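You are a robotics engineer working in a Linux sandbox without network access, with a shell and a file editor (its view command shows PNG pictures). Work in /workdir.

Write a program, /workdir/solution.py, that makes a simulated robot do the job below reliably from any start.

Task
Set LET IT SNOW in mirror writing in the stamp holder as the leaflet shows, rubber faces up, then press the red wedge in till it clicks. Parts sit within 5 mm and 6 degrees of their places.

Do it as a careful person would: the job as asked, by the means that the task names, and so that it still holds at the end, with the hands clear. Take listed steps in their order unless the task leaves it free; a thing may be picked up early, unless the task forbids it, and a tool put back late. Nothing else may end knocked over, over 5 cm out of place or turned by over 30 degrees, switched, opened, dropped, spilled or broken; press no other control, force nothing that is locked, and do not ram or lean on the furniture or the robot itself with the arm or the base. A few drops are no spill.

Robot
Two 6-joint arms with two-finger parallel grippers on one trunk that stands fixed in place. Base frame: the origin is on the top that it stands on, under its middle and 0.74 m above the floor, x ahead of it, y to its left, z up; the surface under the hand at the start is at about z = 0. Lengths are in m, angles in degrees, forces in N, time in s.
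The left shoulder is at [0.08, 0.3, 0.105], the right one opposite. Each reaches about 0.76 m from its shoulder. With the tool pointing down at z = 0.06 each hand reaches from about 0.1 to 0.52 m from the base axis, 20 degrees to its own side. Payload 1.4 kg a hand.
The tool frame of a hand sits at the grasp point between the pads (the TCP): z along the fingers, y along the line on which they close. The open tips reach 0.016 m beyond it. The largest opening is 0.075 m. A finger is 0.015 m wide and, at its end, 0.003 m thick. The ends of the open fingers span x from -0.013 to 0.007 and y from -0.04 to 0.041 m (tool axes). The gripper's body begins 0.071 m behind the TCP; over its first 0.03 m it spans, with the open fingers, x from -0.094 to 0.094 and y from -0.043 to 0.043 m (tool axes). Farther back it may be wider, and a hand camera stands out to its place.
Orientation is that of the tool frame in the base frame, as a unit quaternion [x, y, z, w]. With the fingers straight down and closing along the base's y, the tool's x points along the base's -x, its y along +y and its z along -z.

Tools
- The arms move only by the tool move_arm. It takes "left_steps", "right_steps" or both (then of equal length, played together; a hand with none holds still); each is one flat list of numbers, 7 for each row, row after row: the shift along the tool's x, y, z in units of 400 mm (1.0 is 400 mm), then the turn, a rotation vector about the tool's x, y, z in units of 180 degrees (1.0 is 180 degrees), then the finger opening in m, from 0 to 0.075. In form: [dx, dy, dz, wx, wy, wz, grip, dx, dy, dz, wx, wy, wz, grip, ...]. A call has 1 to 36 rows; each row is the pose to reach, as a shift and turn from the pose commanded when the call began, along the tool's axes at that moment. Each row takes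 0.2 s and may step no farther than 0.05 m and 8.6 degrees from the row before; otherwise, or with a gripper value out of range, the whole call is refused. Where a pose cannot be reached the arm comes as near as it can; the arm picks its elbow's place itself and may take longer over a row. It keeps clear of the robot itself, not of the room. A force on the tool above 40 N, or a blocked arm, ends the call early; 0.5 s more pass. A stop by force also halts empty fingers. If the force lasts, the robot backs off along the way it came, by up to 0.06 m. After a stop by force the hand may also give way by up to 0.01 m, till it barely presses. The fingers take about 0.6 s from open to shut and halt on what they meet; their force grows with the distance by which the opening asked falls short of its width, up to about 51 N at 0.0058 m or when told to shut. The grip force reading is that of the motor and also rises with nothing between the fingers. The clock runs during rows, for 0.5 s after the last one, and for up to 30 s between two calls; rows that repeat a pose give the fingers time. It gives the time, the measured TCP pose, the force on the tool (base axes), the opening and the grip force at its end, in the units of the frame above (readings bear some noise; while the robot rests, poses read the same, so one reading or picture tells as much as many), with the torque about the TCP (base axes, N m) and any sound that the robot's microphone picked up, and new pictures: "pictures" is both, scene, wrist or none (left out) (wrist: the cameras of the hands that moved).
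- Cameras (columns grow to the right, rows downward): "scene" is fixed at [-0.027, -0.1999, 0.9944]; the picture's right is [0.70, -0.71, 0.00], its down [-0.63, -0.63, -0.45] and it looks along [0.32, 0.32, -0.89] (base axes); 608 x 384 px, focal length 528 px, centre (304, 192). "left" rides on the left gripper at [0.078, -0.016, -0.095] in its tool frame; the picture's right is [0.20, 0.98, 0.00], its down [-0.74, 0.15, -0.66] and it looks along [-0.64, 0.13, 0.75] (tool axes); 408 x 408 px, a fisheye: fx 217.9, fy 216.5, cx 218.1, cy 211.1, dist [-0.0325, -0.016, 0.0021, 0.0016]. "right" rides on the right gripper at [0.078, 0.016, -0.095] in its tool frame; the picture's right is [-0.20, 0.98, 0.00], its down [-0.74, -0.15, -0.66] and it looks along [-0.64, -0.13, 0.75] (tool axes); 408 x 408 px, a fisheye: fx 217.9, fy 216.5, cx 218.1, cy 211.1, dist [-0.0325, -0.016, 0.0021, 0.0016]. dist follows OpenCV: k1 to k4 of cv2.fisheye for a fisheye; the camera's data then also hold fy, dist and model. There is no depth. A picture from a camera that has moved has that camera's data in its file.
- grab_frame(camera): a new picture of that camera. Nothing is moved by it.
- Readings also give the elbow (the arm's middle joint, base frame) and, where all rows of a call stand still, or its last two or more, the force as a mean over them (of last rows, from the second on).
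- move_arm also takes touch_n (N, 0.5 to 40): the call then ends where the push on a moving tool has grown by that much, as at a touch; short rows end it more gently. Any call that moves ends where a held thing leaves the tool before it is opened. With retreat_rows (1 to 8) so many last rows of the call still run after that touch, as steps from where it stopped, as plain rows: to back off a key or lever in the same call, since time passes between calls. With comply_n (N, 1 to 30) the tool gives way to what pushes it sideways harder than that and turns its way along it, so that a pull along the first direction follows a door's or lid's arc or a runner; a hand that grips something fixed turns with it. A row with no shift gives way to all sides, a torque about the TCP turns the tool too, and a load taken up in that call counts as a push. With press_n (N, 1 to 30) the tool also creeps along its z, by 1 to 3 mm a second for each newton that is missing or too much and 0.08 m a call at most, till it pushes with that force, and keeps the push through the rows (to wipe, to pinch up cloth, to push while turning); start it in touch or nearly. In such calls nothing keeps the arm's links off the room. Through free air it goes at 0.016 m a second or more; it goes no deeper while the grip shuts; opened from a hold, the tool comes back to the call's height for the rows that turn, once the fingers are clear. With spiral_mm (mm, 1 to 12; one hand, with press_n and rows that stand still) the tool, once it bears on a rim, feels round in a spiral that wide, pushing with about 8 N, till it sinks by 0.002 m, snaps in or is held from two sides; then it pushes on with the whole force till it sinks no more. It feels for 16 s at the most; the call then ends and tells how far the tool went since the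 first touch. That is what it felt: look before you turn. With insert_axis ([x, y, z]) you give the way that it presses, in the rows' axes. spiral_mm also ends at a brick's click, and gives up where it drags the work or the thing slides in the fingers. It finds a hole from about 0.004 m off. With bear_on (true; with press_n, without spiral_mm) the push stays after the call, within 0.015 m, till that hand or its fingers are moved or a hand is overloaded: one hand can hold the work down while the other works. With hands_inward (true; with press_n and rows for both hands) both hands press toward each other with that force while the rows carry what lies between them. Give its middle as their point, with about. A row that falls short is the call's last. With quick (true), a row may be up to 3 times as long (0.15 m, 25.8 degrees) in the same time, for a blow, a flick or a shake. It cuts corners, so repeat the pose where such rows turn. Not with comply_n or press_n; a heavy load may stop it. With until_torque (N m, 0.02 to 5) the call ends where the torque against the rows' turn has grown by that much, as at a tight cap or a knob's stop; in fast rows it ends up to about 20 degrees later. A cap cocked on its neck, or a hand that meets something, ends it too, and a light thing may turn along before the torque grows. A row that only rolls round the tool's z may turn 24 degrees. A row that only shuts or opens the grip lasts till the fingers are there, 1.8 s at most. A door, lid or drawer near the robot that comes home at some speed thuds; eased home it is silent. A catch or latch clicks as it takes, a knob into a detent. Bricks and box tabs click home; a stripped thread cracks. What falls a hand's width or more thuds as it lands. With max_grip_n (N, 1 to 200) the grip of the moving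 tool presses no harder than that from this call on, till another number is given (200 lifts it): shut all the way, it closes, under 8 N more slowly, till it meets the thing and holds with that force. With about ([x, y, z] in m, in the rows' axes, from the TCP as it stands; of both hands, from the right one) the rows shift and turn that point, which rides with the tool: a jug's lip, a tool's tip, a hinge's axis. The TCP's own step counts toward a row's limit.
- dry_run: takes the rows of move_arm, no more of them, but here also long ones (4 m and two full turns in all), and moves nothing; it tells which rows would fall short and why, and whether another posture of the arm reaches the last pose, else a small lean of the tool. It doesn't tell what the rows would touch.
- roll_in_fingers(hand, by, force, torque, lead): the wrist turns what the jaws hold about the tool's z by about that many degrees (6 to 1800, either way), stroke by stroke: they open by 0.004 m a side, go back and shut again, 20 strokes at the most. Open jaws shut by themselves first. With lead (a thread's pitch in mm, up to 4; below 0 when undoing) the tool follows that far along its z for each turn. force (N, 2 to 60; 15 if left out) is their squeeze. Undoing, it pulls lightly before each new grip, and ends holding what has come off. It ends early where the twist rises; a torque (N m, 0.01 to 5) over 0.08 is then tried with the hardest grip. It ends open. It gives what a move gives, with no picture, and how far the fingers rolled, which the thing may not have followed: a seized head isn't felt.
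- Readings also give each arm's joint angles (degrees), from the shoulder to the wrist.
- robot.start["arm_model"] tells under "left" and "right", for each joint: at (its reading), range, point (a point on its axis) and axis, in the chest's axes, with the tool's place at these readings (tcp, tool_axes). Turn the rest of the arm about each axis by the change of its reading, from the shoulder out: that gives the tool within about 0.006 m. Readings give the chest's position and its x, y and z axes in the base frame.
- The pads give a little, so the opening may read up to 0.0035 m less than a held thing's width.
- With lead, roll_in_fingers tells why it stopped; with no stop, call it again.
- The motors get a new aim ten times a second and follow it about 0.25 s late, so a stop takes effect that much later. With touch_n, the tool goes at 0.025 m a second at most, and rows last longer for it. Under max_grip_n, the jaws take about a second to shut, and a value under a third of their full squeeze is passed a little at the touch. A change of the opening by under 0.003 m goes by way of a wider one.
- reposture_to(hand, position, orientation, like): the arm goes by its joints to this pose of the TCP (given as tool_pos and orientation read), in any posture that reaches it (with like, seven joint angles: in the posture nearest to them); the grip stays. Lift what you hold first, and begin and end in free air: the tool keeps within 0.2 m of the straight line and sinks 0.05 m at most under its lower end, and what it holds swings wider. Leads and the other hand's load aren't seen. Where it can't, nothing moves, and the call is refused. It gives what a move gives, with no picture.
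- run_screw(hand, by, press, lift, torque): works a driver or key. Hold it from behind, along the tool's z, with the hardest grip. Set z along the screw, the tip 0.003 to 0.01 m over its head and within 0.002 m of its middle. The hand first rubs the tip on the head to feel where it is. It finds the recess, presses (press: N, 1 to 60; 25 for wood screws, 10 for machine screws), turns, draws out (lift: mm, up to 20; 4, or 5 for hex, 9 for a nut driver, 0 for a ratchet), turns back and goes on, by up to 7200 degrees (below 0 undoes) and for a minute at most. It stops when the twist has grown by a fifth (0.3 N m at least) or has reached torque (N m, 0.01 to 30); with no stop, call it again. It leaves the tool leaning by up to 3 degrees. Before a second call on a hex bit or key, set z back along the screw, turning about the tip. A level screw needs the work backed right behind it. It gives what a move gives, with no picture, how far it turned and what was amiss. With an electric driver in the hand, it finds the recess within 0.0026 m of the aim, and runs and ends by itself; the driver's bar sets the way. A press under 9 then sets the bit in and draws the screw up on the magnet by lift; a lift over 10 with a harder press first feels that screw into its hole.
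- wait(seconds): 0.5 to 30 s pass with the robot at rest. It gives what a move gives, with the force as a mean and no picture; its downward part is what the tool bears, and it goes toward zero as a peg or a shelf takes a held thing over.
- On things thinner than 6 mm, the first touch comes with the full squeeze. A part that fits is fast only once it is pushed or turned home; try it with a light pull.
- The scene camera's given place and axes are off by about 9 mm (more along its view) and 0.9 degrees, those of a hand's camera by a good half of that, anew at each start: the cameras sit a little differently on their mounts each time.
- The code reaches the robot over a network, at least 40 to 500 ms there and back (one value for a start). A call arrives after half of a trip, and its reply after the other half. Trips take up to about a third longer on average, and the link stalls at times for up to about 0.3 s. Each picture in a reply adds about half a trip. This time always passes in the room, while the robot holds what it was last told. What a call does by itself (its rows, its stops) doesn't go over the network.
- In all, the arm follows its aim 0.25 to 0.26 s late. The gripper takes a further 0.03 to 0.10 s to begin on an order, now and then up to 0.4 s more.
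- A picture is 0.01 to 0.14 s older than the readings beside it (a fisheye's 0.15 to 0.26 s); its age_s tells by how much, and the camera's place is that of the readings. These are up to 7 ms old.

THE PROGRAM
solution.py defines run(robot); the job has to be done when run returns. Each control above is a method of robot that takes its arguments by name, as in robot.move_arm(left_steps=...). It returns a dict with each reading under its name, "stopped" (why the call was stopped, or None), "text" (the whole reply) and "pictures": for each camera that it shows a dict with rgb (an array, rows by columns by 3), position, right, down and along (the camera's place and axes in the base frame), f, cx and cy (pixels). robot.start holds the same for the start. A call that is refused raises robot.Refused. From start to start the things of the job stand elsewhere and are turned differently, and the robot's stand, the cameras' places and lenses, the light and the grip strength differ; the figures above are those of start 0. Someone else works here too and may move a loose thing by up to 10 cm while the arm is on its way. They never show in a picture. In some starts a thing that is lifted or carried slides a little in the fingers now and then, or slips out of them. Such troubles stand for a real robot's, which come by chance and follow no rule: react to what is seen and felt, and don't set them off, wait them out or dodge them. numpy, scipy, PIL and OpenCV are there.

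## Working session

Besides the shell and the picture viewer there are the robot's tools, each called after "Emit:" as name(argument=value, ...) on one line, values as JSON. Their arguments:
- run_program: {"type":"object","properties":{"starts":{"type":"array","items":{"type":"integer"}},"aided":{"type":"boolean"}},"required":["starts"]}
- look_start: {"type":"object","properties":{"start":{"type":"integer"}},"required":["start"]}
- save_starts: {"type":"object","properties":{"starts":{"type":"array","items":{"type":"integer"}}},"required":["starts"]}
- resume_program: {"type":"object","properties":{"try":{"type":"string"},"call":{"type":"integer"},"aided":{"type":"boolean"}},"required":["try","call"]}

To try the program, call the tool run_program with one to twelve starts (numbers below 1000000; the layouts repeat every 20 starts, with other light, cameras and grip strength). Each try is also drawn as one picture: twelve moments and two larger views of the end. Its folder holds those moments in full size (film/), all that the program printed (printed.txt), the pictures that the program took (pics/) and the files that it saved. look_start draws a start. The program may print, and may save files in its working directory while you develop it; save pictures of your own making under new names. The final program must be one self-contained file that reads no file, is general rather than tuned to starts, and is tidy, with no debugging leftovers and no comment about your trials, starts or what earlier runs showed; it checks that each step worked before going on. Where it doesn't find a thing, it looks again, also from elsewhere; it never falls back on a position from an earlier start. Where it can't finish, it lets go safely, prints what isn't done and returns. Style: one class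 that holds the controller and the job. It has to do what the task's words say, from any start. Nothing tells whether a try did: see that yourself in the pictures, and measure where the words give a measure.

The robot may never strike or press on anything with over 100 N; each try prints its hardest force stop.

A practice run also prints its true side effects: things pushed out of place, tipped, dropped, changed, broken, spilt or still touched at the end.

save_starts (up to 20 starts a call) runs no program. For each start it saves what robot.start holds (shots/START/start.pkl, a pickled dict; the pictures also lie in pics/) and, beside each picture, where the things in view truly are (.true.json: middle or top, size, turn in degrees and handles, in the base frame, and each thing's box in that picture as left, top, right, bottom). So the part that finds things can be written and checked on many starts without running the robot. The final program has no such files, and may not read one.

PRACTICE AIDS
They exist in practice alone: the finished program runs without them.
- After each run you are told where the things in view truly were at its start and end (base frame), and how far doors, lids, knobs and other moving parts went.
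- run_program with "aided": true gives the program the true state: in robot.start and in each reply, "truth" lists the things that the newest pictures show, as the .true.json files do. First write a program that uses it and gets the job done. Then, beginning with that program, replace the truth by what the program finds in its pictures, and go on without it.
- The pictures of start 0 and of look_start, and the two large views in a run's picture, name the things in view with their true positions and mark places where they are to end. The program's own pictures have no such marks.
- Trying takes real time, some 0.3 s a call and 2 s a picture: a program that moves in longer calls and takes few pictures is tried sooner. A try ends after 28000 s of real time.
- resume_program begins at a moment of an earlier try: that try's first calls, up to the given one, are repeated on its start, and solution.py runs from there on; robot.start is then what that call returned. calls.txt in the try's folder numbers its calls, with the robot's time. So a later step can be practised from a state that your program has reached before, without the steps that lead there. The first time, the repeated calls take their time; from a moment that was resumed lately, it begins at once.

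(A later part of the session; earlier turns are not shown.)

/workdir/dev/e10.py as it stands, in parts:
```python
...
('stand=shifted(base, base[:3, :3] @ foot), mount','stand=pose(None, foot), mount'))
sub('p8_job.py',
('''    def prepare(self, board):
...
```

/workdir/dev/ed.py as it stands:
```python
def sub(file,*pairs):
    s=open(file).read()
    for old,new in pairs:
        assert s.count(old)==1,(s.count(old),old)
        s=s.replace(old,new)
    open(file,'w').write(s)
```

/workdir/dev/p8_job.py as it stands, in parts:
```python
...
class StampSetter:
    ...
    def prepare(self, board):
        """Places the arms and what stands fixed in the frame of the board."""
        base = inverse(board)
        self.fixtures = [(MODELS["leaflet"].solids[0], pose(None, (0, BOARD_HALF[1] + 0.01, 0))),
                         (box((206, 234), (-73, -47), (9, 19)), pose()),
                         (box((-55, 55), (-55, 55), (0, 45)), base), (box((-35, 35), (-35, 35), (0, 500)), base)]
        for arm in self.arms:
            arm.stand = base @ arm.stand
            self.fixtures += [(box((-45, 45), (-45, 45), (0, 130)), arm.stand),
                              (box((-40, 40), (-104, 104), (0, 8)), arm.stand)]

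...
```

```bash
cd /workdir/dev; cat p[0-9]_*.py z_run.py > ../solution.py; cp ../solution.py final_056.py; cat p1_geo.py p2_models.py p7_plan.py z_run.py; awk 'length>130' ../solution.py | wc -l; grep -nE "open\(|pickle|truth|trial[s ].*start [0-9]|debug|TODO" ../solution.py; grep -n "^class " ../solution.py
```

```text
"""Sets LET IT SNOW in mirror writing in the stamp holder and locks the line with the red wedge.

The hand cameras are located on the printed grid of the board, which also calibrates the arms.
Every part is measured by fitting its model to the pictures, before and after each step.
"""
import itertools
import re
from types import SimpleNamespace as Record

import cv2
import numpy as np
from scipy.spatial import ConvexHull
from scipy.spatial.transform import Rotation

MM = 0.001
UP = np.array([0.0, 0.0, 1.0])


# ---------------------------------------------------------------- geometry

def pose(rotation=None, position=(0, 0, 0)):
    T = np.eye(4)
    if rotation is not None:
        T[:3, :3] = rotation
    T[:3, 3] = position
    return T


def inverse(T):
    return pose(T[:3, :3].T, -T[:3, :3].T @ T[:3, 3])


def apply(T, points):
    return points @ T[:3, :3].T + T[:3, 3]


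def turn(axis, degrees):
    return Rotation.from_euler(axis, degrees, degrees=True).as_matrix()


def nudge(T, step):
    """T shifted by step[:3] and turned about its own origin by the rotation vector step[3:]."""
    return pose(Rotation.from_rotvec(step[3:]).as_matrix() @ T[:3, :3], T[:3, 3] + step[:3])


def offset(A, B):
    """The step that nudges B onto A."""
    return np.r_[A[:3, 3] - B[:3, 3], Rotation.from_matrix(A[:3, :3] @ B[:3, :3].T).as_rotvec()]


def shifted(T, shift):
    return pose(T[:3, :3], T[:3, 3] + shift)


def gap(A, B):
    """Distance in m and angle in degrees between two poses."""
    step = offset(A, B)
    return np.linalg.norm(step[:3]), np.degrees(np.linalg.norm(step[3:]))


def unit(v):
    return v / (np.linalg.norm(v, axis=-1, keepdims=True) + 1e-12)


def heading(v):
    return np.degrees(np.arctan2(v[1], v[0]))


def lattice(*axes):
    return np.stack(np.meshgrid(*axes, indexing="ij"), -1)


def along(corners, spacing):
    """Points along a line through the corners."""
    pieces = zip(corners[:-1], corners[1:])
    return np.vstack([np.linspace(a, b, int(np.linalg.norm(np.subtract(b, a)) / spacing) + 2) for a, b in pieces])


def mirrored(points):
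    """The points with their mirror images in x and y."""
    return np.array([np.multiply(points, (a, b, 1)) for a in (1, -1) for b in (1, -1)])


def solid(corners):
    """A convex body from its corners in mm."""
    corners = np.reshape(corners, (-1, 3)) * MM
    planes = np.unique(ConvexHull(corners).equations.round(7), axis=0)
    middle = corners.mean(0)
    return Record(corners=corners, planes=planes, middle=middle,
                  radius=np.linalg.norm(corners - middle, axis=1).max())


def box(x, y, z):
    return solid(lattice(x, y, z))


def model(solids, lines, spacing, glyph=None):
    """A part: the bodies that fill it, and points on its edges (lines in mm) to find in pictures."""
    points, tangents = [], []
    for a, b in np.reshape(lines, (-1, 2, 3)):
        n = max(1, round(np.linalg.norm(b - a) / spacing))
        points.append(a + (b - a) * ((np.arange(n) + 0.75) / (n + 0.5))[:, None])
        tangents.append(np.tile(unit(b - a), (n, 1)))
    points, first = np.unique(np.vstack(points).round(3), axis=0, return_index=True)
    return Record(solids=solids, points=points * MM, tangents=np.vstack(tangents)[first], glyph=glyph)


def rim(x, y, z):
    return [[(x, y, z), (-x, y, z)], [(x, y, z), (x, -y, z)]]


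def hidden(points, eye, bodies, slack):
    """Which points cannot be seen from the eye; bodies are pairs of a solid and its pose."""
    out = np.zeros(len(points), bool)
    reach = np.linalg.norm(points - eye, axis=1)
    sight = (points - eye) / reach[:, None]
    for body, T in bodies:
        middle = apply(T, body.middle) - eye
        near = (sight @ middle) ** 2 > middle @ middle - body.radius ** 2
        if near.any():
            normals = body.planes[:, :3] @ T[:3, :3].T
            height = normals @ (eye - T[:3, 3]) + body.planes[:, 3] - slack
            slope = sight[near] @ normals.T
            cut = -height / np.where(np.abs(slope) < 1e-9, 1e-9, slope)
            enter = np.where(slope < 0, cut, 0).max(1)
            leave = np.where(slope >= 0, cut, np.inf).min(1)
            out[near] |= enter < np.minimum(leave, reach[near])
    return out


def clearance(points, bodies):
    """About how far each point is from the nearest body; negative inside."""
    out = np.full(len(points), 0.05)
    for body, T in bodies:
        near = ((points - apply(T, body.middle)) ** 2).sum(1) < (body.radius + 0.03) ** 2
        if near.any():
            local = (points[near] - T[:3, 3]) @ T[:3, :3]
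            out[near] = np.minimum(out[near], (local @ body.planes[:, :3].T + body.planes[:, 3]).max(1))
    return out


def relief(points, bodies):
    """The height of the highest body over each point, or zero."""
    heights = np.zeros(points.shape[:-1])
    for body, T in bodies:
        normals = body.planes[:, :3] @ T[:3, :3].T
        level = (T[:3, 3] - points * (1, 1, 0)) @ normals.T - body.planes[:, 3]
        upper = normals[:, 2] > -1e-6
        top = (level[..., upper] / np.maximum(normals[upper, 2], 1e-6)).min(-1)
        bottom = (level[..., ~upper] / normals[~upper, 2]).max(-1)
        heights = np.maximum(heights, top * (top > bottom))
    return heights

# ---------------------------------------------------------------- models, in mm about each part's middle

def arc(x, y, rx, ry, start, end):
    angles = np.radians(np.linspace(start, end, 25))
    return list(zip(x + rx * np.cos(angles), y + ry * np.sin(angles)))


def snowflake():
    arm = [[(0, 0), (0, 8.4)], [(-2, 7), (0, 4.9), (2, 7)]]
    return [np.array(line) @ turn("z", a)[:2, :2] for line in arm for a in range(0, 360, 60)]


STROKES = {
    "W": [[(-6.8, 8), (-3.5, -8), (0, 4), (3.5, -8), (6.8, 8)]],
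    "O": [arc(0, 0, 6, 8, 0, 360)],
    "N": [[(-5.2, 8), (-5.2, -8), (5.2, 8), (5.2, -8)]],
    "S": [arc(0, 4, 5, 4, 160, -90) + arc(0, -4, 5, 4, 90, 340)],
    "*": snowflake(),
    "T": [[(-6, 8), (6, 8)], [(0, 8), (0, -8)]],
    "I": [[(-3.2, 8), (3.2, 8)], [(0, 8), (0, -8)], [(-3.2, -8), (3.2, -8)]],
    "E": [[(-4.8, 8), (4.8, 8), (4.8, -8), (-4.8, -8)], [(4.8, 0), (-2.6, 0)]],
    "L": [[(4.8, 8), (4.8, -8), (-4.8, -8)]],
    "A": [[(-6, -8), (0, 8), (6, -8)], [(-4, -3), (4, -3)]],
    "H": [[(-4.8, 8), (-4.8, -8)], [(4.8, 8), (4.8, -8)], [(-4.8, 0), (4.8, 0)]],
}
SAME_UPSIDE_DOWN = "ONS*IH"
LINE = "WONS*TI*TEL"
WEDGE = "wedge"
GLYPH_HEIGHT = 13.8 * MM
FACE = lattice(np.arange(-8.0, 8.1), np.arange(-10.0, 10.1)).reshape(-1, 2)


def glyph_map(letter):
    """Distance in mm from the letter's outline, in tenths of a mm about the face's middle."""
    canvas = np.full((321, 321), 255, np.uint8)
    for line in STROKES[letter]:
        cv2.polylines(canvas, [np.round(np.array(line) * 10 + 160).astype(np.int32)], False, 0)
    return cv2.distanceTransform(canvas, cv2.DIST_L2, 5) / 10 - (0.85 if letter == "*" else 1.4)


def stamp_model(letter, x=9.9, y=11.9, foot=-13.4, top=12.2):
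    lines = rim(x, y, top) + rim(x, y, foot) + [[(x, y, foot), (x, y, top)]]
    return model([box((-x, x), (-y, y), (foot, top))], mirrored(lines), 3, letter and glyph_map(letter))


def wedge_model(x=7.8, y=11.8, top=15.6, knee=-8.0, toe=5.0, foot=-15.6):
    side = [(x, y, top), (x, y, knee), (toe, y, foot)]
    lines = rim(x, y, top) + rim(toe, y, foot) + [side[:2], side[1:], rim(x, y, knee)[1]]
    return model([solid(mirrored(side))], mirrored(lines), 3)


def holder_model(x=134.9, y=28.8, foot=-9.8, deck=-0.4, rail=21.9, top=11.8, lip=13.7, stop=120.6):
    solids = [box((-x, x), (-y, y), (foot, deck))]
    for s in (1, -1):
        solids += [box((-x, x), (s * lip, s * rail), (deck, top)), box((s * stop, s * x), (-rail, rail), (deck, top))]
    lines = rim(x, y, foot) + rim(x, y, deck) + rim(x, rail, top) + rim(stop, lip, top) + rim(stop, lip - 2, deck)[1:]
    return model(solids, mirrored(lines), 5)


def hand_model(opening, tip=(6.0, 2.6, 16.0), knee=(6.6, 7.4, -11.2), root=(7.0, 20.0, -42.0), heel=(-7.0, 16.0),
               back=(-34.4, -24.0)):
    """The fingers in the tool frame."""
    inner = opening / MM / 2
    front = np.array([tip, knee, root]) + (0, inner, 0)
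    back = [(heel[0], inner, heel[1]), (back[0], inner, back[1])]
    face = front * (1, 0, 1) + (0, inner, 0)
    lower = [*front[:2], *face[:2], back[0], (-6, inner + 1.6, 16), (-29, inner, -11), (-29, inner + 5, -11)]
    upper = [*front[1:], face[1], (-29, inner, -11), (-29, inner + 5, -11),
             *lattice((-62, 8), (inner, inner + 23), (-56,)).reshape(-1, 3)]
    lines = [front[:2], front[1:], back, [front[0], face[0]]]
    sides = [(1, 1, 1), (1, -1, 1)]
    return model([solid(np.multiply(part, s)) for part in (lower, upper) for s in sides],
                 [np.multiply(lines, s) for s in sides], 2)


def leaflet_model():
    """The folded leaflet, about the middle of its front foot."""
    lines = [[(-210, 3), (210, 3)], [(-201.5, 12), (201.5, 12)]]
    lines += [[(x, 12), (x, 130)] for x in (-210, -201.5, -67, 67, 201.5, 210)]
    slope = turn("x", 70)[:, :2].T
    return model([solid([(x, y, z) for x in (-211, 211) for y, z in ((0, 0), (96.5, 265), (193, 0))])], lines @ slope, 8)


MODELS = {letter: stamp_model(letter) for letter in STROKES}
MODELS.update({None: stamp_model(None), WEDGE: wedge_model(), "holder": holder_model(), "leaflet": leaflet_model()})


def bodies_of(things):
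    return [(body, thing.T) for thing in things if thing for body in MODELS[thing.kind].solids]

# ---------------------------------------------------------------- planning

ORDER = [*LINE, WEDGE]
SPARES = ["A", "H"]
STOCK = [*LINE, *SPARES]
INNER_END = 120.0 * MM
TIP = np.array([-0.5, 0, 16]) * MM
HALF_TURN = pose(turn("z", 180))
PITCHES = np.arange(-180, 180, 10)
LYING = [turn("x", 90), turn("x", -90), turn("y", 90), turn("y", -90), turn("x", 180)]


def slot_pose(n):
    """The n-th place of the line in the holder's frame."""
    x, _, z = half_size(ORDER[n])
    return pose(None, (INNER_END - x if ORDER[n] == WEDGE else -INNER_END + (2 * n + 1) * x, 0, z))


def name_of(part):
    return WEDGE if part.kind == WEDGE else f"stamp {part.kind or 'of unknown letter'}"


def twins(part):
    """The poses in which the part looks just the same."""
    return [part.T, part.T @ HALF_TURN] if part.kind == WEDGE or part.kind in [*SAME_UPSIDE_DOWN] else [part.T]


def grasps_for(kind, retreat):
    """Ways to hold a part, as hand poses in its frame, drawn back by the retreat. Those that keep
    the fingers above the rails and off the stamp before it are fit for the holder."""
    size, grasps = half_size(kind), []
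    blade = along([(6.6, 0, -11), (6, 0, 16), (-7, 0, 16), (-26, 0, -11)], 1) * MM - TIP
    for frame, pitch in itertools.product([*turn("z", [[0], [90], [180], [270]]), *LYING[:2]], PITCHES):
        R = frame @ DOWN @ turn("y", pitch)
        axis = np.abs(R[:, 1]).argmax()
        across, upright, tip = axis == 1, abs(pitch) <= 30 and axis < 2, 3 * MM * UP
        if upright:
            outline = blade @ R.T
            tip = 5 * MM * R[:, 2] * (1, 1, 0) - (outline[:, 2].min() - 1.5 * MM) * UP
            overhang = -size[0] + 1.5 * MM - (outline + tip)[(outline + tip)[:, 2] < 13.5 * MM, 0].min()
            tip[0] += max(overhang, 0) * across
        elif abs(pitch) > 100 or axis == 2:
            tip = np.zeros(3)
        grasps.append(Record(T=pose(R, tip - R @ (TIP + retreat * UP)), width=2 * size[axis], for_holder=across and upright,
                             cost=(0.15, 0, 0.5)[axis] + 25 * abs(tip[0] - 5 * MM * R[0, 2]) * upright))
    return grasps


def near_trunk(arm, hands):
    """Whether the wrist or the fingers come so near the robot itself that it may refuse to go there."""
    local = inverse(arm.stand) @ hands
    return (local[..., 0, :3] @ arm.wrist + local[..., 0, 3] < 0.02) | (local[..., 0, 3] < 0.06)


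def handling_costs(arms, grasps, places):
    """The cost of each arm and grasp at each place; infinite where the hand cannot get there."""
    hands = places @ np.array([g.T for g in grasps])[:, None]
    tilt = np.degrees(np.arccos(-hands[..., 2, 2].clip(-1, 1)))
    possible = (tilt < 58) & (np.abs(hands[..., 2, 1]) < 0.75) & (hands[..., 2, 0] < 0.68)
    costs = np.full((len(arms), *tilt.shape), np.inf)
    for arm, cost in zip(arms, costs):
        room = np.minimum(leeway(arm, hands[possible]) - 3, leeway(arm, pose(None, 0.028 * UP) @ hands[possible]))
        cost[possible] = np.where(room > 0, (tilt[possible] / 70) ** 2 + 0.25 * np.exp(-np.abs(room) / 4), np.inf)
        cost += near_trunk(arm, hands)
    return (costs + np.array([g.cost for g in grasps])[:, None]).reshape(-1, len(places))


def cheapest_moves(take, give, final, may_lean):
    """The cheapest moves from place 0 to one with a finite final cost: the total, and for each move
    the place and grasp of taking and the place and grasp of giving. Where it may lean, a part can
    be set down one step of pitch off, from which it rocks upright."""
    rows = np.arange(len(take))
    steps = rows - rows % len(PITCHES) + (rows + np.array([[0], [1], [-1]])) % len(PITCHES)
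    to_go, stages = final, []
    for _ in range(5):
        level, leaning = give + to_go, give + np.where(may_lean, to_go + 0.6, np.inf)
        arrivals = np.array([level.argmin(1), *leaning.argmin(1)[steps[1:]]])
        endings = np.array([level.min(1), *leaning.min(1)[steps[1:]]])
        total = take + 1 + endings.min(0)[:, None]
        stages.append((total.argmin(0), steps[endings.argmin(0), rows], arrivals[endings.argmin(0), rows]))
        to_go = np.minimum(final, total.min(0))
    moves, place = [], 0
    for taking, giving, arrival in reversed(stages):
        row = taking[place]
        moves.append((place, row, arrival[row], giving[row]))
        place = arrival[row]
        if np.isfinite(final[place]):
            break
    return total[:, 0].min(), moves



def run(robot):
    job = StampSetter(robot)
    try:
        job.work()
    finally:
        job.finish()
0
1291:class StampSetter:
```

```bash
cd /workdir/dev; cat > e.py <<'E'
from ed import sub
sub('p8_job.py',
('''        """Places the arms and what stands fixed in the frame of the board."""
''','''        """Places the arms in the frame of the board, with what to keep clear of:
        the leaflet, the two ridges on the board, the robot's trunk and the feet of its arms."""
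'''))
E
PYTHONPATH=. python e.py; cat p[0-9]_*.py z_run.py > ../solution.py; cp ../solution.py final_056.py; cd ..; python -c "import solution; print(solution.run)"; wc -l solution.py
```

```text
<function run at 0x7f73de5500e0>
2074 solution.py
```

Emit:
run_program(starts=[31000,31121,31242,31363,31484,31505,31626,31747,31868,31989])

```text
start 31000: the program ran to its end; ended at 765 s after 334 calls; force stops 0; side effects: none; picture: runs/056_start31000/film.png
truly, at the start (base frame, m): stamp holder middle [0.161, 0.08, 0.019], turned 105.0 degrees; letter w stamp middle [0.402, 0.404, 0.024], turned 139.0 degrees; letter o stamp middle [0.243, 0.35, 0.024], turned 114.0 degrees; letter n stamp middle [0.453, -0.127, 0.024], turned 84.0 degrees; letter s stamp middle [0.428, 0.187, 0.024], turned 48.0 degrees; snowflake stamp middle [0.433, 0.136, 0.024], turned 119.0 degrees; letter t stamp middle [0.365, -0.109, 0.024], turned -121.0 degrees; letter i stamp middle [0.461, -0.065, 0.024], turned -53.0 degrees; snowflake stamp middle [0.338, 0.392, 0.024], turned -103.0 degrees; letter t stamp middle [0.3, -0.001, 0.024], turned -124.0 degrees; letter e stamp middle [0.274, 0.068, 0.024], turned 100.0 degrees; letter l stamp middle [0.291, 0.286, 0.024], turned -57.0 degrees; locking wedge middle [0.331, 0.065, 0.025], turned 146.0 degrees; letter h stamp middle [0.407, 0.352, 0.024], turned -89.0 degrees; letter a stamp middle [0.341, 0.14, 0.024], turned -89.0 degrees; blue project board middle [0.316, 0.14, 0.009], turned -89.0 degrees
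truly, at the end (base frame, m): stamp holder middle [0.16, 0.08, 0.019], turned 105.0 degrees; letter w stamp middle [0.186, -0.026, 0.038], turned 105.0 degrees; letter o stamp middle [0.181, -0.007, 0.037], turned 105.0 degrees; letter n stamp middle [0.176, 0.013, 0.037], turned 105.0 degrees; letter s stamp middle [0.171, 0.032, 0.036], turned -75.0 degrees; snowflake stamp middle [0.166, 0.051, 0.035], turned 105.0 degrees; letter t stamp middle [0.146, 0.129, 0.032], turned 105.0 degrees; letter i stamp middle [0.156, 0.09, 0.034], turned -75.0 degrees; snowflake stamp middle [0.151, 0.109, 0.033], turned 105.0 degrees; letter t stamp middle [0.161, 0.071, 0.035], turned 105.0 degrees; letter e stamp middle [0.141, 0.148, 0.032], turned 105.0 degrees; letter l stamp middle [0.136, 0.168, 0.031], turned 105.0 degrees; locking wedge middle [0.131, 0.188, 0.031], turned -75.0 degrees; letter h stamp middle [0.407, 0.351, 0.024], turned -89.0 degrees; letter a stamp middle [0.341, 0.14, 0.024], turned -89.0 degrees; blue project board middle [0.316, 0.14, 0.009], turned -89.0 degrees
Done: the line is set and the wedge has clicked.

start 31121: the program ran to its end; ended at 1079 s after 391 calls; force stops 0; side effects: none; picture: runs/056_start31121/film.png
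truly, at the start (base frame, m): stamp holder middle [0.305, 0.078, 0.021], turned -89.0 degrees; letter w stamp middle [0.364, -0.046, 0.024], turned 118.0 degrees; letter o stamp middle [0.202, -0.05, 0.015], turned -80.0 degrees; letter n stamp middle [0.466, -0.197, 0.024], turned 58.0 degrees; letter s stamp middle [0.348, -0.109, 0.024], turned -143.0 degrees; snowflake stamp middle [0.457, 0.155, 0.024], turned 54.0 degrees; letter t stamp middle [0.244, -0.088, 0.024], turned 114.0 degrees; letter i stamp middle [0.239, 0.076, 0.024], turned -162.0 degrees; snowflake stamp middle [0.493, 0.057, 0.024], turned -99.0 degrees; letter t stamp middle [0.443, 0.198, 0.024], turned 175.0 degrees; letter e stamp middle [0.188, -0.015, 0.01], turned 38.0 degrees; letter l stamp middle [0.256, -0.144, 0.024], turned 173.0 degrees; locking wedge middle [0.443, 0.062, 0.025], turned 101.0 degrees; letter h stamp middle [0.459, 0.29, 0.024], turned -89.0 degrees; letter a stamp middle [0.39, 0.079, 0.024], turned -89.0 degrees; blue project board middle [0.365, 0.079, 0.009], turned -89.0 degrees
truly, at the end (base frame, m): stamp holder middle [0.305, 0.078, 0.021], turned -89.0 degrees; letter w stamp middle [0.305, 0.188, 0.036], turned -89.0 degrees; letter o stamp middle [0.305, 0.168, 0.036], turned -89.0 degrees; letter n stamp middle [0.305, 0.148, 0.036], turned 91.0 degrees; letter s stamp middle [0.305, 0.128, 0.036], turned -89.0 degrees; snowflake stamp middle [0.305, 0.108, 0.036], turned -89.0 degrees; letter t stamp middle [0.306, 0.028, 0.036], turned -89.0 degrees; letter i stamp middle [0.306, 0.068, 0.036], turned 91.0 degrees; snowflake stamp middle [0.305, 0.048, 0.036], turned 91.0 degrees; letter t stamp middle [0.305, 0.088, 0.036], turned -89.0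 degrees; letter e stamp middle [0.306, 0.008, 0.036], turned -89.0 degrees; letter l stamp middle [0.306, -0.012, 0.036], turned -89.0 degrees; locking wedge middle [0.307, -0.033, 0.037], turned 93.0 degrees; letter h stamp middle [0.459, 0.29, 0.024], turned -89.0 degrees; blue project board middle [0.365, 0.079, 0.009], turned -89.0 degrees; letter a stamp middle [0.39, 0.079, 0.024], turned -89.0 degrees
The stamp E has shifted in the fingers.
Done: the line is set and the wedge has clicked.

start 31242: the program ran to its end; ended at 738 s after 344 calls; force stops 0; side effects: none; picture: runs/056_start31242/film.png
truly, at the start (base frame, m): stamp holder middle [0.31, 0.02, 0.021], turned -90.0 degrees; letter w stamp middle [0.437, -0.081, 0.024], turned -109.0 degrees; letter o stamp middle [0.484, -0.168, 0.024], turned -144.0 degrees; letter n stamp middle [0.44, -0.025, 0.024], turned -95.0 degrees; letter s stamp middle [0.254, 0.023, 0.024], turned 96.0 degrees; snowflake stamp middle [0.347, 0.21, 0.024], turned 99.0 degrees; letter t stamp middle [0.451, 0.148, 0.024], turned -32.0 degrees; letter i stamp middle [0.342, -0.289, 0.024], turned 22.0 degrees; snowflake stamp middle [0.509, 0.129, 0.024], turned -108.0 degrees; letter t stamp middle [0.46, -0.225, 0.024], turned 14.0 degrees; letter e stamp middle [0.33, 0.276, 0.024], turned 91.0 degrees; letter l stamp middle [0.493, -0.269, 0.024], turned 124.0 degrees; locking wedge middle [0.269, -0.238, 0.025], turned -86.0 degrees; letter h stamp middle [0.465, 0.23, 0.024], turned -90.0 degrees; letter a stamp middle [0.395, 0.02, 0.024], turned -90.0 degrees; blue project board middle [0.37, 0.02, 0.009], turned -90.0 degrees
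truly, at the end (base frame, m): stamp holder middle [0.31, 0.02, 0.021], turned -90.0 degrees; letter w stamp middle [0.31, 0.13, 0.036], turned -90.0 degrees; letter o stamp middle [0.31, 0.11, 0.036], turned -90.0 degrees; letter n stamp middle [0.31, 0.09, 0.036], turned -90.0 degrees; letter s stamp middle [0.31, 0.07, 0.036], turned 90.0 degrees; snowflake stamp middle [0.31, 0.05, 0.036], turned 90.0 degrees; letter t stamp middle [0.31, 0.03, 0.036], turned -90.0 degrees; letter i stamp middle [0.31, 0.01, 0.036], turned 90.0 degrees; snowflake stamp middle [0.31, -0.01, 0.036], turned 90.0 degrees; letter t stamp middle [0.31, -0.03, 0.036], turned -90.0 degrees; letter e stamp middle [0.31, -0.05, 0.036], turned -90.0 degrees; letter l stamp middle [0.31, -0.07, 0.036], turned -90.0 degrees; locking wedge middle [0.31, -0.092, 0.037], turned -89.0 degrees; letter h stamp middle [0.465, 0.23, 0.024], turned -90.0 degrees
Done: the line is set and the wedge has clicked.

start 31363: the program ran to its end; ended at 877 s after 335 calls; force stops 0; side effects: none; picture: runs/056_start31363/film.png
truly, at the start (base frame, m): stamp holder middle [0.281, 0.086, 0.021], turned -100.0 degrees; letter w stamp middle [0.381, 0.026, 0.024], turned 127.0 degrees; letter o stamp middle [0.36, -0.084, 0.024], turned 126.0 degrees; letter n stamp middle [0.493, 0.105, 0.024], turned -139.0 degrees; letter s stamp middle [0.246, -0.195, 0.024], turned 172.0 degrees; snowflake stamp middle [0.361, 0.297, 0.024], turned -117.0 degrees; letter t stamp middle [0.48, -0.142, 0.024], turned -103.0 degrees; letter i stamp middle [0.388, 0.197, 0.024], turned 20.0 degrees; snowflake stamp middle [0.372, 0.372, 0.024], turned 44.0 degrees; letter t stamp middle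 [0.368, -0.159, 0.024], turned 95.0 degrees; letter e stamp middle [0.421, -0.072, 0.024], turned -71.0 degrees; letter l stamp middle [0.339, -0.271, 0.01], turned -116.0 degrees; locking wedge middle [0.263, -0.115, 0.025], turned 146.0 degrees; letter h stamp middle [0.465, 0.28, 0.024], turned -90.0 degrees; letter a stamp middle [0.395, 0.07, 0.024], turned -90.0 degrees; blue project board middle [0.37, 0.07, 0.009], turned -90.0 degrees
truly, at the end (base frame, m): stamp holder middle [0.281, 0.086, 0.021], turned -100.0 degrees; letter w stamp middle [0.301, 0.194, 0.036], turned -100.0 degrees; letter o stamp middle [0.297, 0.175, 0.036], turned 80.0 degrees; letter n stamp middle [0.294, 0.155, 0.036], turned -100.0 degrees; letter s stamp middle [0.29, 0.135, 0.036], turned -100.0 degrees; snowflake stamp middle [0.286, 0.116, 0.036], turned 80.0 degrees; letter t stamp middle [0.272, 0.037, 0.036], turned -100.0 degrees; letter i stamp middle [0.28, 0.076, 0.036], turned -100.0 degrees; snowflake stamp middle [0.276, 0.056, 0.036], turned -100.0 degrees; letter t stamp middle [0.283, 0.096, 0.036], turned -100.0 degrees; letter e stamp middle [0.269, 0.017, 0.036], turned -100.0 degrees; letter l stamp middle [0.265, -0.003, 0.036], turned -100.0 degrees; locking wedge middle [0.261, -0.024, 0.037], turned 82.0 degrees; letter h stamp middle [0.465, 0.28, 0.024], turned -90.0 degrees; blue project board middle [0.37, 0.07, 0.009], turned -90.0 degrees; letter a stamp middle [0.395, 0.07, 0.024], turned -90.0 degrees
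The wedge has shifted in the fingers.
Done: the line is set and the wedge has clicked.

start 31484: the program ran to its end; ended at 1186 s after 421 calls; force stops 0; side effects: none; picture: runs/056_start31484/film.png
truly, at the start (base frame, m): stamp holder middle [0.312, 0.165, 0.021], turned -99.0 degrees; letter w stamp middle [0.283, -0.028, 0.024], turned -155.0 degrees; letter o stamp middle [0.426, 0.204, 0.024], turned -13.0 degrees; letter n stamp middle [0.258, -0.077, 0.024], turned -64.0 degrees; letter s stamp middle [0.304, -0.178, 0.024], turned -39.0 degrees; snowflake stamp middle [0.481, 0.127, 0.024], turned -174.0 degrees; letter t stamp middle [0.393, -0.19, 0.024], turned 174.0 degrees; letter i stamp middle [0.423, 0.251, 0.024], turned -176.0 degrees; snowflake stamp middle [0.498, 0.169, 0.024], turned 178.0 degrees; letter t stamp middle [0.42, -0.239, 0.024], turned -21.0 degrees; letter e stamp middle [0.186, 0.097, 0.012], turned 94.0 degrees; letter l stamp middle [0.489, 0.052, 0.024], turned -179.0 degrees; locking wedge middle [0.478, -0.075, 0.025], turned -128.0 degrees; letter h stamp middle [0.465, 0.28, 0.024], turned -90.0 degrees; letter a stamp middle [0.395, 0.07, 0.024], turned -90.0 degrees; blue project board middle [0.37, 0.07, 0.009], turned -90.0 degrees
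truly, at the end (base frame, m): stamp holder middle [0.312, 0.165, 0.021], turned -99.0 degrees; letter w stamp middle [0.33, 0.274, 0.036], turned -99.0 degrees; letter o stamp middle [0.327, 0.254, 0.036], turned -99.0 degrees; letter n stamp middle [0.324, 0.234, 0.036], turned -99.0 degrees; letter s stamp middle [0.32, 0.214, 0.036], turned 81.0 degrees; snowflake stamp middle [0.317, 0.195, 0.036], turned 81.0 degrees; letter t stamp middle [0.314, 0.175, 0.036], turned -99.0 degrees; letter i stamp middle [0.311, 0.155, 0.036], turned 81.0 degrees; snowflake stamp middle [0.308, 0.135, 0.036], turned 81.0 degrees; letter t stamp middle [0.304, 0.116, 0.036], turned -99.0 degrees; letter e stamp middle [0.301, 0.096, 0.036], turned -99.0 degrees; letter l stamp middle [0.298, 0.076, 0.036], turned -99.0 degrees; locking wedge middle [0.294, 0.055, 0.037], turned -99.0 degrees; letter h stamp middle [0.465, 0.28, 0.024], turned -90.0 degrees; blue project board middle [0.37, 0.07, 0.009], turned -90.0 degrees; letter a stamp middle [0.395, 0.07, 0.024], turned -90.0 degrees
Done: the line is set and the wedge has clicked.

start 31505: the program ran to its end; ended at 762 s after 341 calls; force stops 0; side effects: none; picture: runs/056_start31505/film.png
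truly, at the start (base frame, m): stamp holder middle [0.31, 0.12, 0.021], turned -90.0 degrees; letter w stamp middle [0.329, 0.404, 0.024], turned -143.0 degrees; letter o stamp middle [0.511, -0.084, 0.024], turned 31.0 degrees; letter n stamp middle [0.414, -0.171, 0.024], turned 109.0 degrees; letter s stamp middle [0.412, 0.224, 0.024], turned -73.0 degrees; snowflake stamp middle [0.328, 0.349, 0.024], turned -46.0 degrees; letter t stamp middle [0.201, 0.014, 0.015], turned -132.0 degrees; letter i stamp middle [0.31, -0.152, 0.024], turned 9.0 degrees; snowflake stamp middle [0.491, 0.148, 0.024], turned 175.0 degrees; letter t stamp middle [0.482, 0.026, 0.024], turned -148.0 degrees; letter e stamp middle [0.256, 0.03, 0.024], turned -15.0 degrees; letter l stamp middle [0.504, 0.213, 0.024], turned -26.0 degrees; locking wedge middle [0.481, 0.071, 0.025], turned 140.0 degrees; letter h stamp middle [0.465, 0.33, 0.024], turned -90.0 degrees; letter a stamp middle [0.395, 0.12, 0.024], turned -90.0 degrees; blue project board middle [0.37, 0.12, 0.009], turned -90.0 degrees
truly, at the end (base frame, m): stamp holder middle [0.31, 0.12, 0.021], turned -90.0 degrees; letter w stamp middle [0.31, 0.23, 0.036], turned -90.0 degrees; letter o stamp middle [0.31, 0.21, 0.036], turned -90.0 degrees; letter n stamp middle [0.31, 0.19, 0.036], turned 90.0 degrees; letter s stamp middle [0.31, 0.17, 0.036], turned -90.0 degrees; snowflake stamp middle [0.31, 0.09, 0.036], turned -90.0 degrees; letter t stamp middle [0.31, 0.13, 0.036], turned -90.0 degrees; letter i stamp middle [0.31, 0.11, 0.036], turned 90.0 degrees; snowflake stamp middle [0.31, 0.15, 0.036], turned 90.0 degrees; letter t stamp middle [0.31, 0.07, 0.036], turned -90.0 degrees; letter e stamp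 middle [0.31, 0.05, 0.036], turned -90.0 degrees; letter l stamp middle [0.31, 0.03, 0.036], turned -90.0 degrees; locking wedge middle [0.31, 0.008, 0.037], turned 90.0 degrees; letter h stamp middle [0.465, 0.33, 0.024], turned -90.0 degrees; blue project board middle [0.37, 0.12, 0.009], turned -90.0 degrees; letter a stamp middle [0.395, 0.12, 0.024], turned -90.0 degrees
Done: the line is set and the wedge has clicked.

start 31626: the program ran to its end; ended at 862 s after 379 calls; force stops 0; side effects: none; picture: runs/056_start31626/film.png
truly, at the start (base frame, m): stamp holder middle [0.213, 0.039, 0.021], turned -72.0 degrees; letter w stamp middle [0.384, -0.005, 0.024], turned -40.0 degrees; letter o stamp middle [0.36, 0.272, 0.024], turned 103.0 degrees; letter n stamp middle [0.402, 0.175, 0.024], turned 161.0 degrees; letter s stamp middle [0.213, -0.154, 0.024], turned -22.0 degrees; snowflake stamp middle [0.43, 0.28, 0.024], turned -14.0 degrees; letter t stamp middle [0.4, -0.115, 0.024], turned -169.0 degrees; letter i stamp middle [0.162, -0.188, 0.024], turned 7.0 degrees; snowflake stamp middle [0.453, 0.031, 0.024], turned 123.0 degrees; letter t stamp middle [0.324, -0.229, 0.024], turned -47.0 degrees; letter e stamp middle [0.435, 0.136, 0.024], turned -89.0 degrees; letter l stamp middle [0.426, -0.183, 0.024], turned -72.0 degrees; locking wedge middle [0.312, -0.127, 0.025], turned -113.0 degrees; letter h stamp middle [0.415, 0.235, 0.024], turned -92.0 degrees; letter a stamp middle [0.339, 0.027, 0.024], turned -92.0 degrees; blue project board middle [0.314, 0.028, 0.009], turned -92.0 degrees
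truly, at the end (base frame, m): stamp holder middle [0.213, 0.039, 0.021], turned -72.0 degrees; letter w stamp middle [0.179, 0.143, 0.036], turned -72.0 degrees; letter o stamp middle [0.185, 0.124, 0.036], turned 108.0 degrees; letter n stamp middle [0.191, 0.105, 0.036], turned 108.0 degrees; letter s stamp middle [0.197, 0.086, 0.036], turned -72.0 degrees; snowflake stamp middle [0.223, 0.01, 0.036], turned -72.0 degrees; letter t stamp middle [0.229, -0.009, 0.036], turned -72.0 degrees; letter i stamp middle [0.216, 0.029, 0.036], turned 108.0 degrees; snowflake stamp middle [0.204, 0.067, 0.036], turned 108.0 degrees; letter t stamp middle [0.21, 0.048, 0.036], turned -72.0 degrees; letter e stamp middle [0.235, -0.028, 0.036], turned -72.0 degrees; letter l stamp middle [0.242, -0.047, 0.036], turned -72.0 degrees; locking wedge middle [0.248, -0.067, 0.037], turned 108.0 degrees; letter h stamp middle [0.415, 0.235, 0.024], turned -92.0 degrees
The stamp T has slipped out of the fingers.
Done: the line is set and the wedge has clicked.

start 31747: the program ran to its end; ended at 955 s after 404 calls; force stops 0; side effects: none; picture: runs/056_start31747/film.png
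truly, at the start (base frame, m): stamp holder middle [0.256, 0.3, 0.021], turned -71.0 degrees; letter w stamp middle [0.414, 0.205, 0.024], turned 83.0 degrees; letter n stamp middle [0.488, 0.278, 0.024], turned 130.0 degrees; letter s stamp middle [0.489, -0.111, 0.024], turned -76.0 degrees; snowflake stamp middle [0.493, 0.138, 0.024], turned 100.0 degrees; letter t stamp middle [0.373, -0.099, 0.024], turned 160.0 degrees; letter i stamp middle [0.312, -0.007, 0.024], turned 63.0 degrees; snowflake stamp middle [0.419, 0.118, 0.024], turned 56.0 degrees; letter t stamp middle [0.366, 0.1, 0.024], turned 19.0 degrees; letter e stamp middle [0.465, 0.424, 0.024], turned 149.0 degrees; locking wedge middle [0.207, -0.159, 0.016], turned -21.0 degrees; letter h stamp middle [0.465, 0.38, 0.024], turned -90.0 degrees; letter a stamp middle [0.395, 0.17, 0.024], turned -90.0 degrees; blue project board middle [0.37, 0.17, 0.009], turned -90.0 degrees; greeting stamp leaflet middle [0.637, 0.17, 0.133], turned -90.0 degrees
truly, at the end (base frame, m): stamp holder middle [0.256, 0.3, 0.021], turned -71.0 degrees; letter w stamp middle [0.221, 0.404, 0.036], turned -71.0 degrees; letter o stamp middle [0.227, 0.385, 0.036], turned -71.0 degrees; letter n stamp middle [0.234, 0.366, 0.036], turned 109.0 degrees; letter s stamp middle [0.24, 0.347, 0.036], turned 109.0 degrees; snowflake stamp middle [0.266, 0.272, 0.036], turned 109.0 degrees; letter t stamp middle [0.272, 0.253, 0.036], turned -71.0 degrees; letter i stamp middle [0.259, 0.291, 0.036], turned 109.0 degrees; snowflake stamp middle [0.246, 0.329, 0.036], turned 109.0 degrees; letter t stamp middle [0.253, 0.309, 0.036], turned -71.0 degrees; letter e stamp middle [0.279, 0.234, 0.036], turned -71.0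 degrees; letter l stamp middle [0.285, 0.215, 0.036], turned -72.0 degrees; locking wedge middle [0.292, 0.194, 0.037], turned 108.0 degrees; letter h stamp middle [0.465, 0.38, 0.024], turned -90.0 degrees; blue project board middle [0.37, 0.17, 0.009], turned -90.0 degrees; letter a stamp middle [0.395, 0.17, 0.024], turned -90.0 degrees
Done: the line is set and the wedge has clicked.

start 31868: the program ran to its end; ended at 1146 s after 428 calls; force stops 0; side effects: none; picture: runs/056_start31868/film.png
truly, at the start (base frame, m): stamp holder middle [0.247, 0.143, 0.021], turned 77.0 degrees; letter w stamp middle [0.48, 0.016, 0.024], turned -178.0 degrees; letter o stamp middle [0.456, 0.187, 0.024], turned -72.0 degrees; letter n stamp middle [0.41, -0.111, 0.024], turned -158.0 degrees; letter s stamp middle [0.19, -0.06, 0.01], turned 110.0 degrees; snowflake stamp middle [0.435, 0.101, 0.024], turned 83.0 degrees; letter t stamp middle [0.542, -0.229, 0.015], turned 146.0 degrees; letter i stamp middle [0.413, 0.147, 0.024], turned 39.0 degrees; snowflake stamp middle [0.354, 0.252, 0.024], turned -107.0 degrees; letter t stamp middle [0.338, -0.038, 0.024], turned -152.0 degrees; letter e stamp middle [0.426, 0.352, 0.024], turned 113.0 degrees; letter l stamp middle [0.297, -0.217, 0.024], turned 8.0 degrees; locking wedge middle [0.497, -0.067, 0.025], turned 57.0 degrees; letter h stamp middle [0.465, 0.28, 0.024], turned -90.0 degrees; letter a stamp middle [0.395, 0.07, 0.024], turned -90.0 degrees; blue project board middle [0.37, 0.07, 0.009], turned -90.0 degrees
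truly, at the end (base frame, m): stamp holder middle [0.247, 0.143, 0.021], turned 77.0 degrees; letter w stamp middle [0.223, 0.035, 0.036], turned 77.0 degrees; letter o stamp middle [0.227, 0.055, 0.036], turned -103.0 degrees; letter n stamp middle [0.232, 0.074, 0.036], turned -103.0 degrees; letter s stamp middle [0.236, 0.094, 0.036], turned 77.0 degrees; snowflake stamp middle [0.254, 0.172, 0.036], turned -103.0 degrees; letter t stamp middle [0.258, 0.192, 0.036], turned 77.0 degrees; letter i stamp middle [0.25, 0.152, 0.036], turned 77.0 degrees; snowflake stamp middle [0.241, 0.113, 0.036], turned -103.0 degrees; letter t stamp middle [0.245, 0.133, 0.036], turned 77.0 degrees; letter e stamp middle [0.262, 0.211, 0.036], turned 77.0 degrees; letter l stamp middle [0.267, 0.231, 0.036], turned 77.0 degrees; locking wedge middle [0.272, 0.252, 0.037], turned -103.0 degrees; letter h stamp middle [0.465, 0.28, 0.024], turned -90.0 degrees; blue project board middle [0.37, 0.07, 0.009], turned -90.0 degrees; letter a stamp middle [0.395, 0.07, 0.024], turned -90.0 degrees
Done: the line is set and the wedge has clicked.

start 31989: the program ran to its end; ended at 934 s after 388 calls; force stops 0; side effects: none; picture: runs/056_start31989/film.png
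truly, at the start (base frame, m): stamp holder middle [0.251, 0.146, 0.019], turned -9.0 degrees; letter w stamp middle [0.471, 0.069, 0.024], turned 30.0 degrees; letter o stamp middle [0.348, -0.136, 0.024], turned -6.0 degrees; letter n stamp middle [0.435, -0.258, 0.015], turned 47.0 degrees; letter s stamp middle [0.236, -0.143, 0.024], turned 70.0 degrees; snowflake stamp middle [0.297, 0.232, 0.024], turned -88.0 degrees; letter t stamp middle [0.358, -0.075, 0.024], turned 10.0 degrees; letter i stamp middle [0.465, 0.178, 0.024], turned -133.0 degrees; snowflake stamp middle [0.304, 0.284, 0.024], turned 175.0 degrees; letter t stamp middle [0.414, -0.127, 0.024], turned -122.0 degrees; letter e stamp middle [0.292, -0.099, 0.024], turned -79.0 degrees; letter l stamp middle [0.227, 0.063, 0.024], turned -133.0 degrees; locking wedge middle [0.464, -0.13, 0.025], turned -78.0 degrees; letter h stamp middle [0.465, 0.28, 0.024], turned -90.0 degrees; letter a stamp middle [0.395, 0.07, 0.024], turned -90.0 degrees; blue project board middle [0.37, 0.07, 0.009], turned -90.0 degrees
truly, at the end (base frame, m): stamp holder middle [0.25, 0.146, 0.019], turned -9.0 degrees; letter w stamp middle [0.142, 0.164, 0.033], turned -9.0 degrees; letter o stamp middle [0.161, 0.161, 0.033], turned -9.0 degrees; letter n stamp middle [0.181, 0.158, 0.033], turned 171.0 degrees; letter s stamp middle [0.201, 0.154, 0.034], turned 171.0 degrees; snowflake stamp middle [0.221, 0.151, 0.034], turned -9.0 degrees; letter t stamp middle [0.24, 0.148, 0.034], turned -9.0 degrees; letter i stamp middle [0.26, 0.144, 0.035], turned 171.0 degrees; snowflake stamp middle [0.28, 0.141, 0.035], turned 171.0 degrees; letter t stamp middle [0.299, 0.138, 0.035], turned -10.0 degrees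; letter e stamp middle [0.319, 0.135, 0.035], turned -10.0 degrees; letter l stamp middle [0.339, 0.132, 0.036], turned -10.0 degrees; locking wedge middle [0.36, 0.128, 0.037], turned 171.0 degrees; letter h stamp middle [0.465, 0.28, 0.024], turned -90.0 degrees; blue project board middle [0.37, 0.07, 0.009], turned -90.0 degrees; letter a stamp middle [0.395, 0.07, 0.024], turned -90.0 degrees
Done: the line is set and the wedge has clicked.
```

View /workdir/runs/056_start31626/film.png

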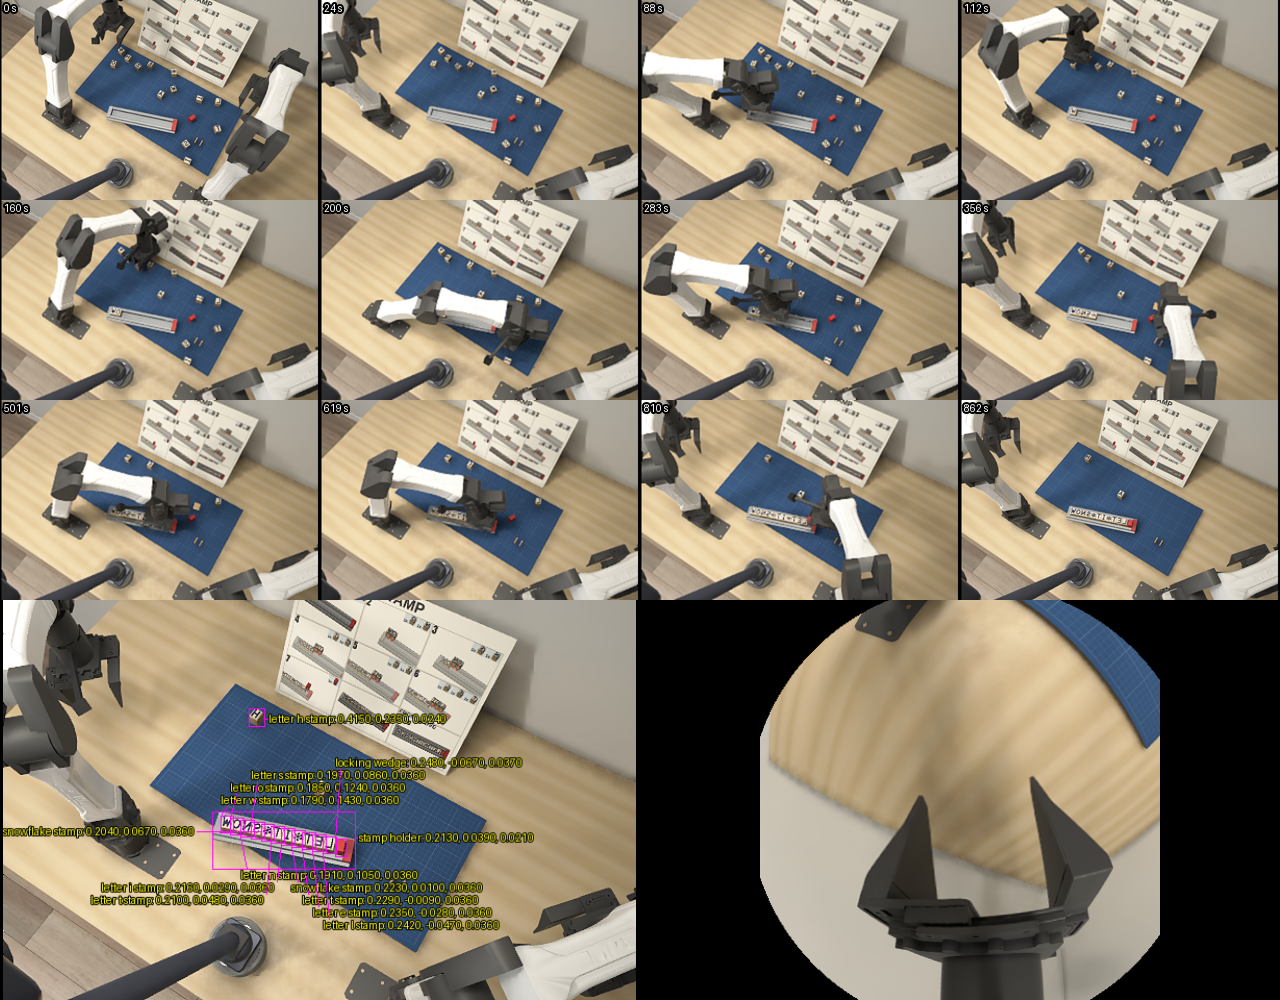

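```bash
cd /workdir; ls runs/056_start31626 runs/056_start31626/film; tail -n 3 runs/056_start31626/calls.txt | cut -c1-400; cat runs/056_start31626/printed.txt | cut -c1-300
```

```text
runs/056_start31626:
calls.txt
film
film.png
pics
printed.txt
solution.py

runs/056_start31626/film:
00_0s.png
01_24s.png
02_88s.png
03_112s.png
04_160s.png
05_200s.png
06_283s.png
07_356s.png
08_501s.png
09_619s.png
10_810s.png
11_862s.png
377 857.3 s move_arm
378 858.2 s move_arm
379 861.7 s move_arm
The stamp T has slipped out of the fingers.
Done: the line is set and the wedge has clicked.
```

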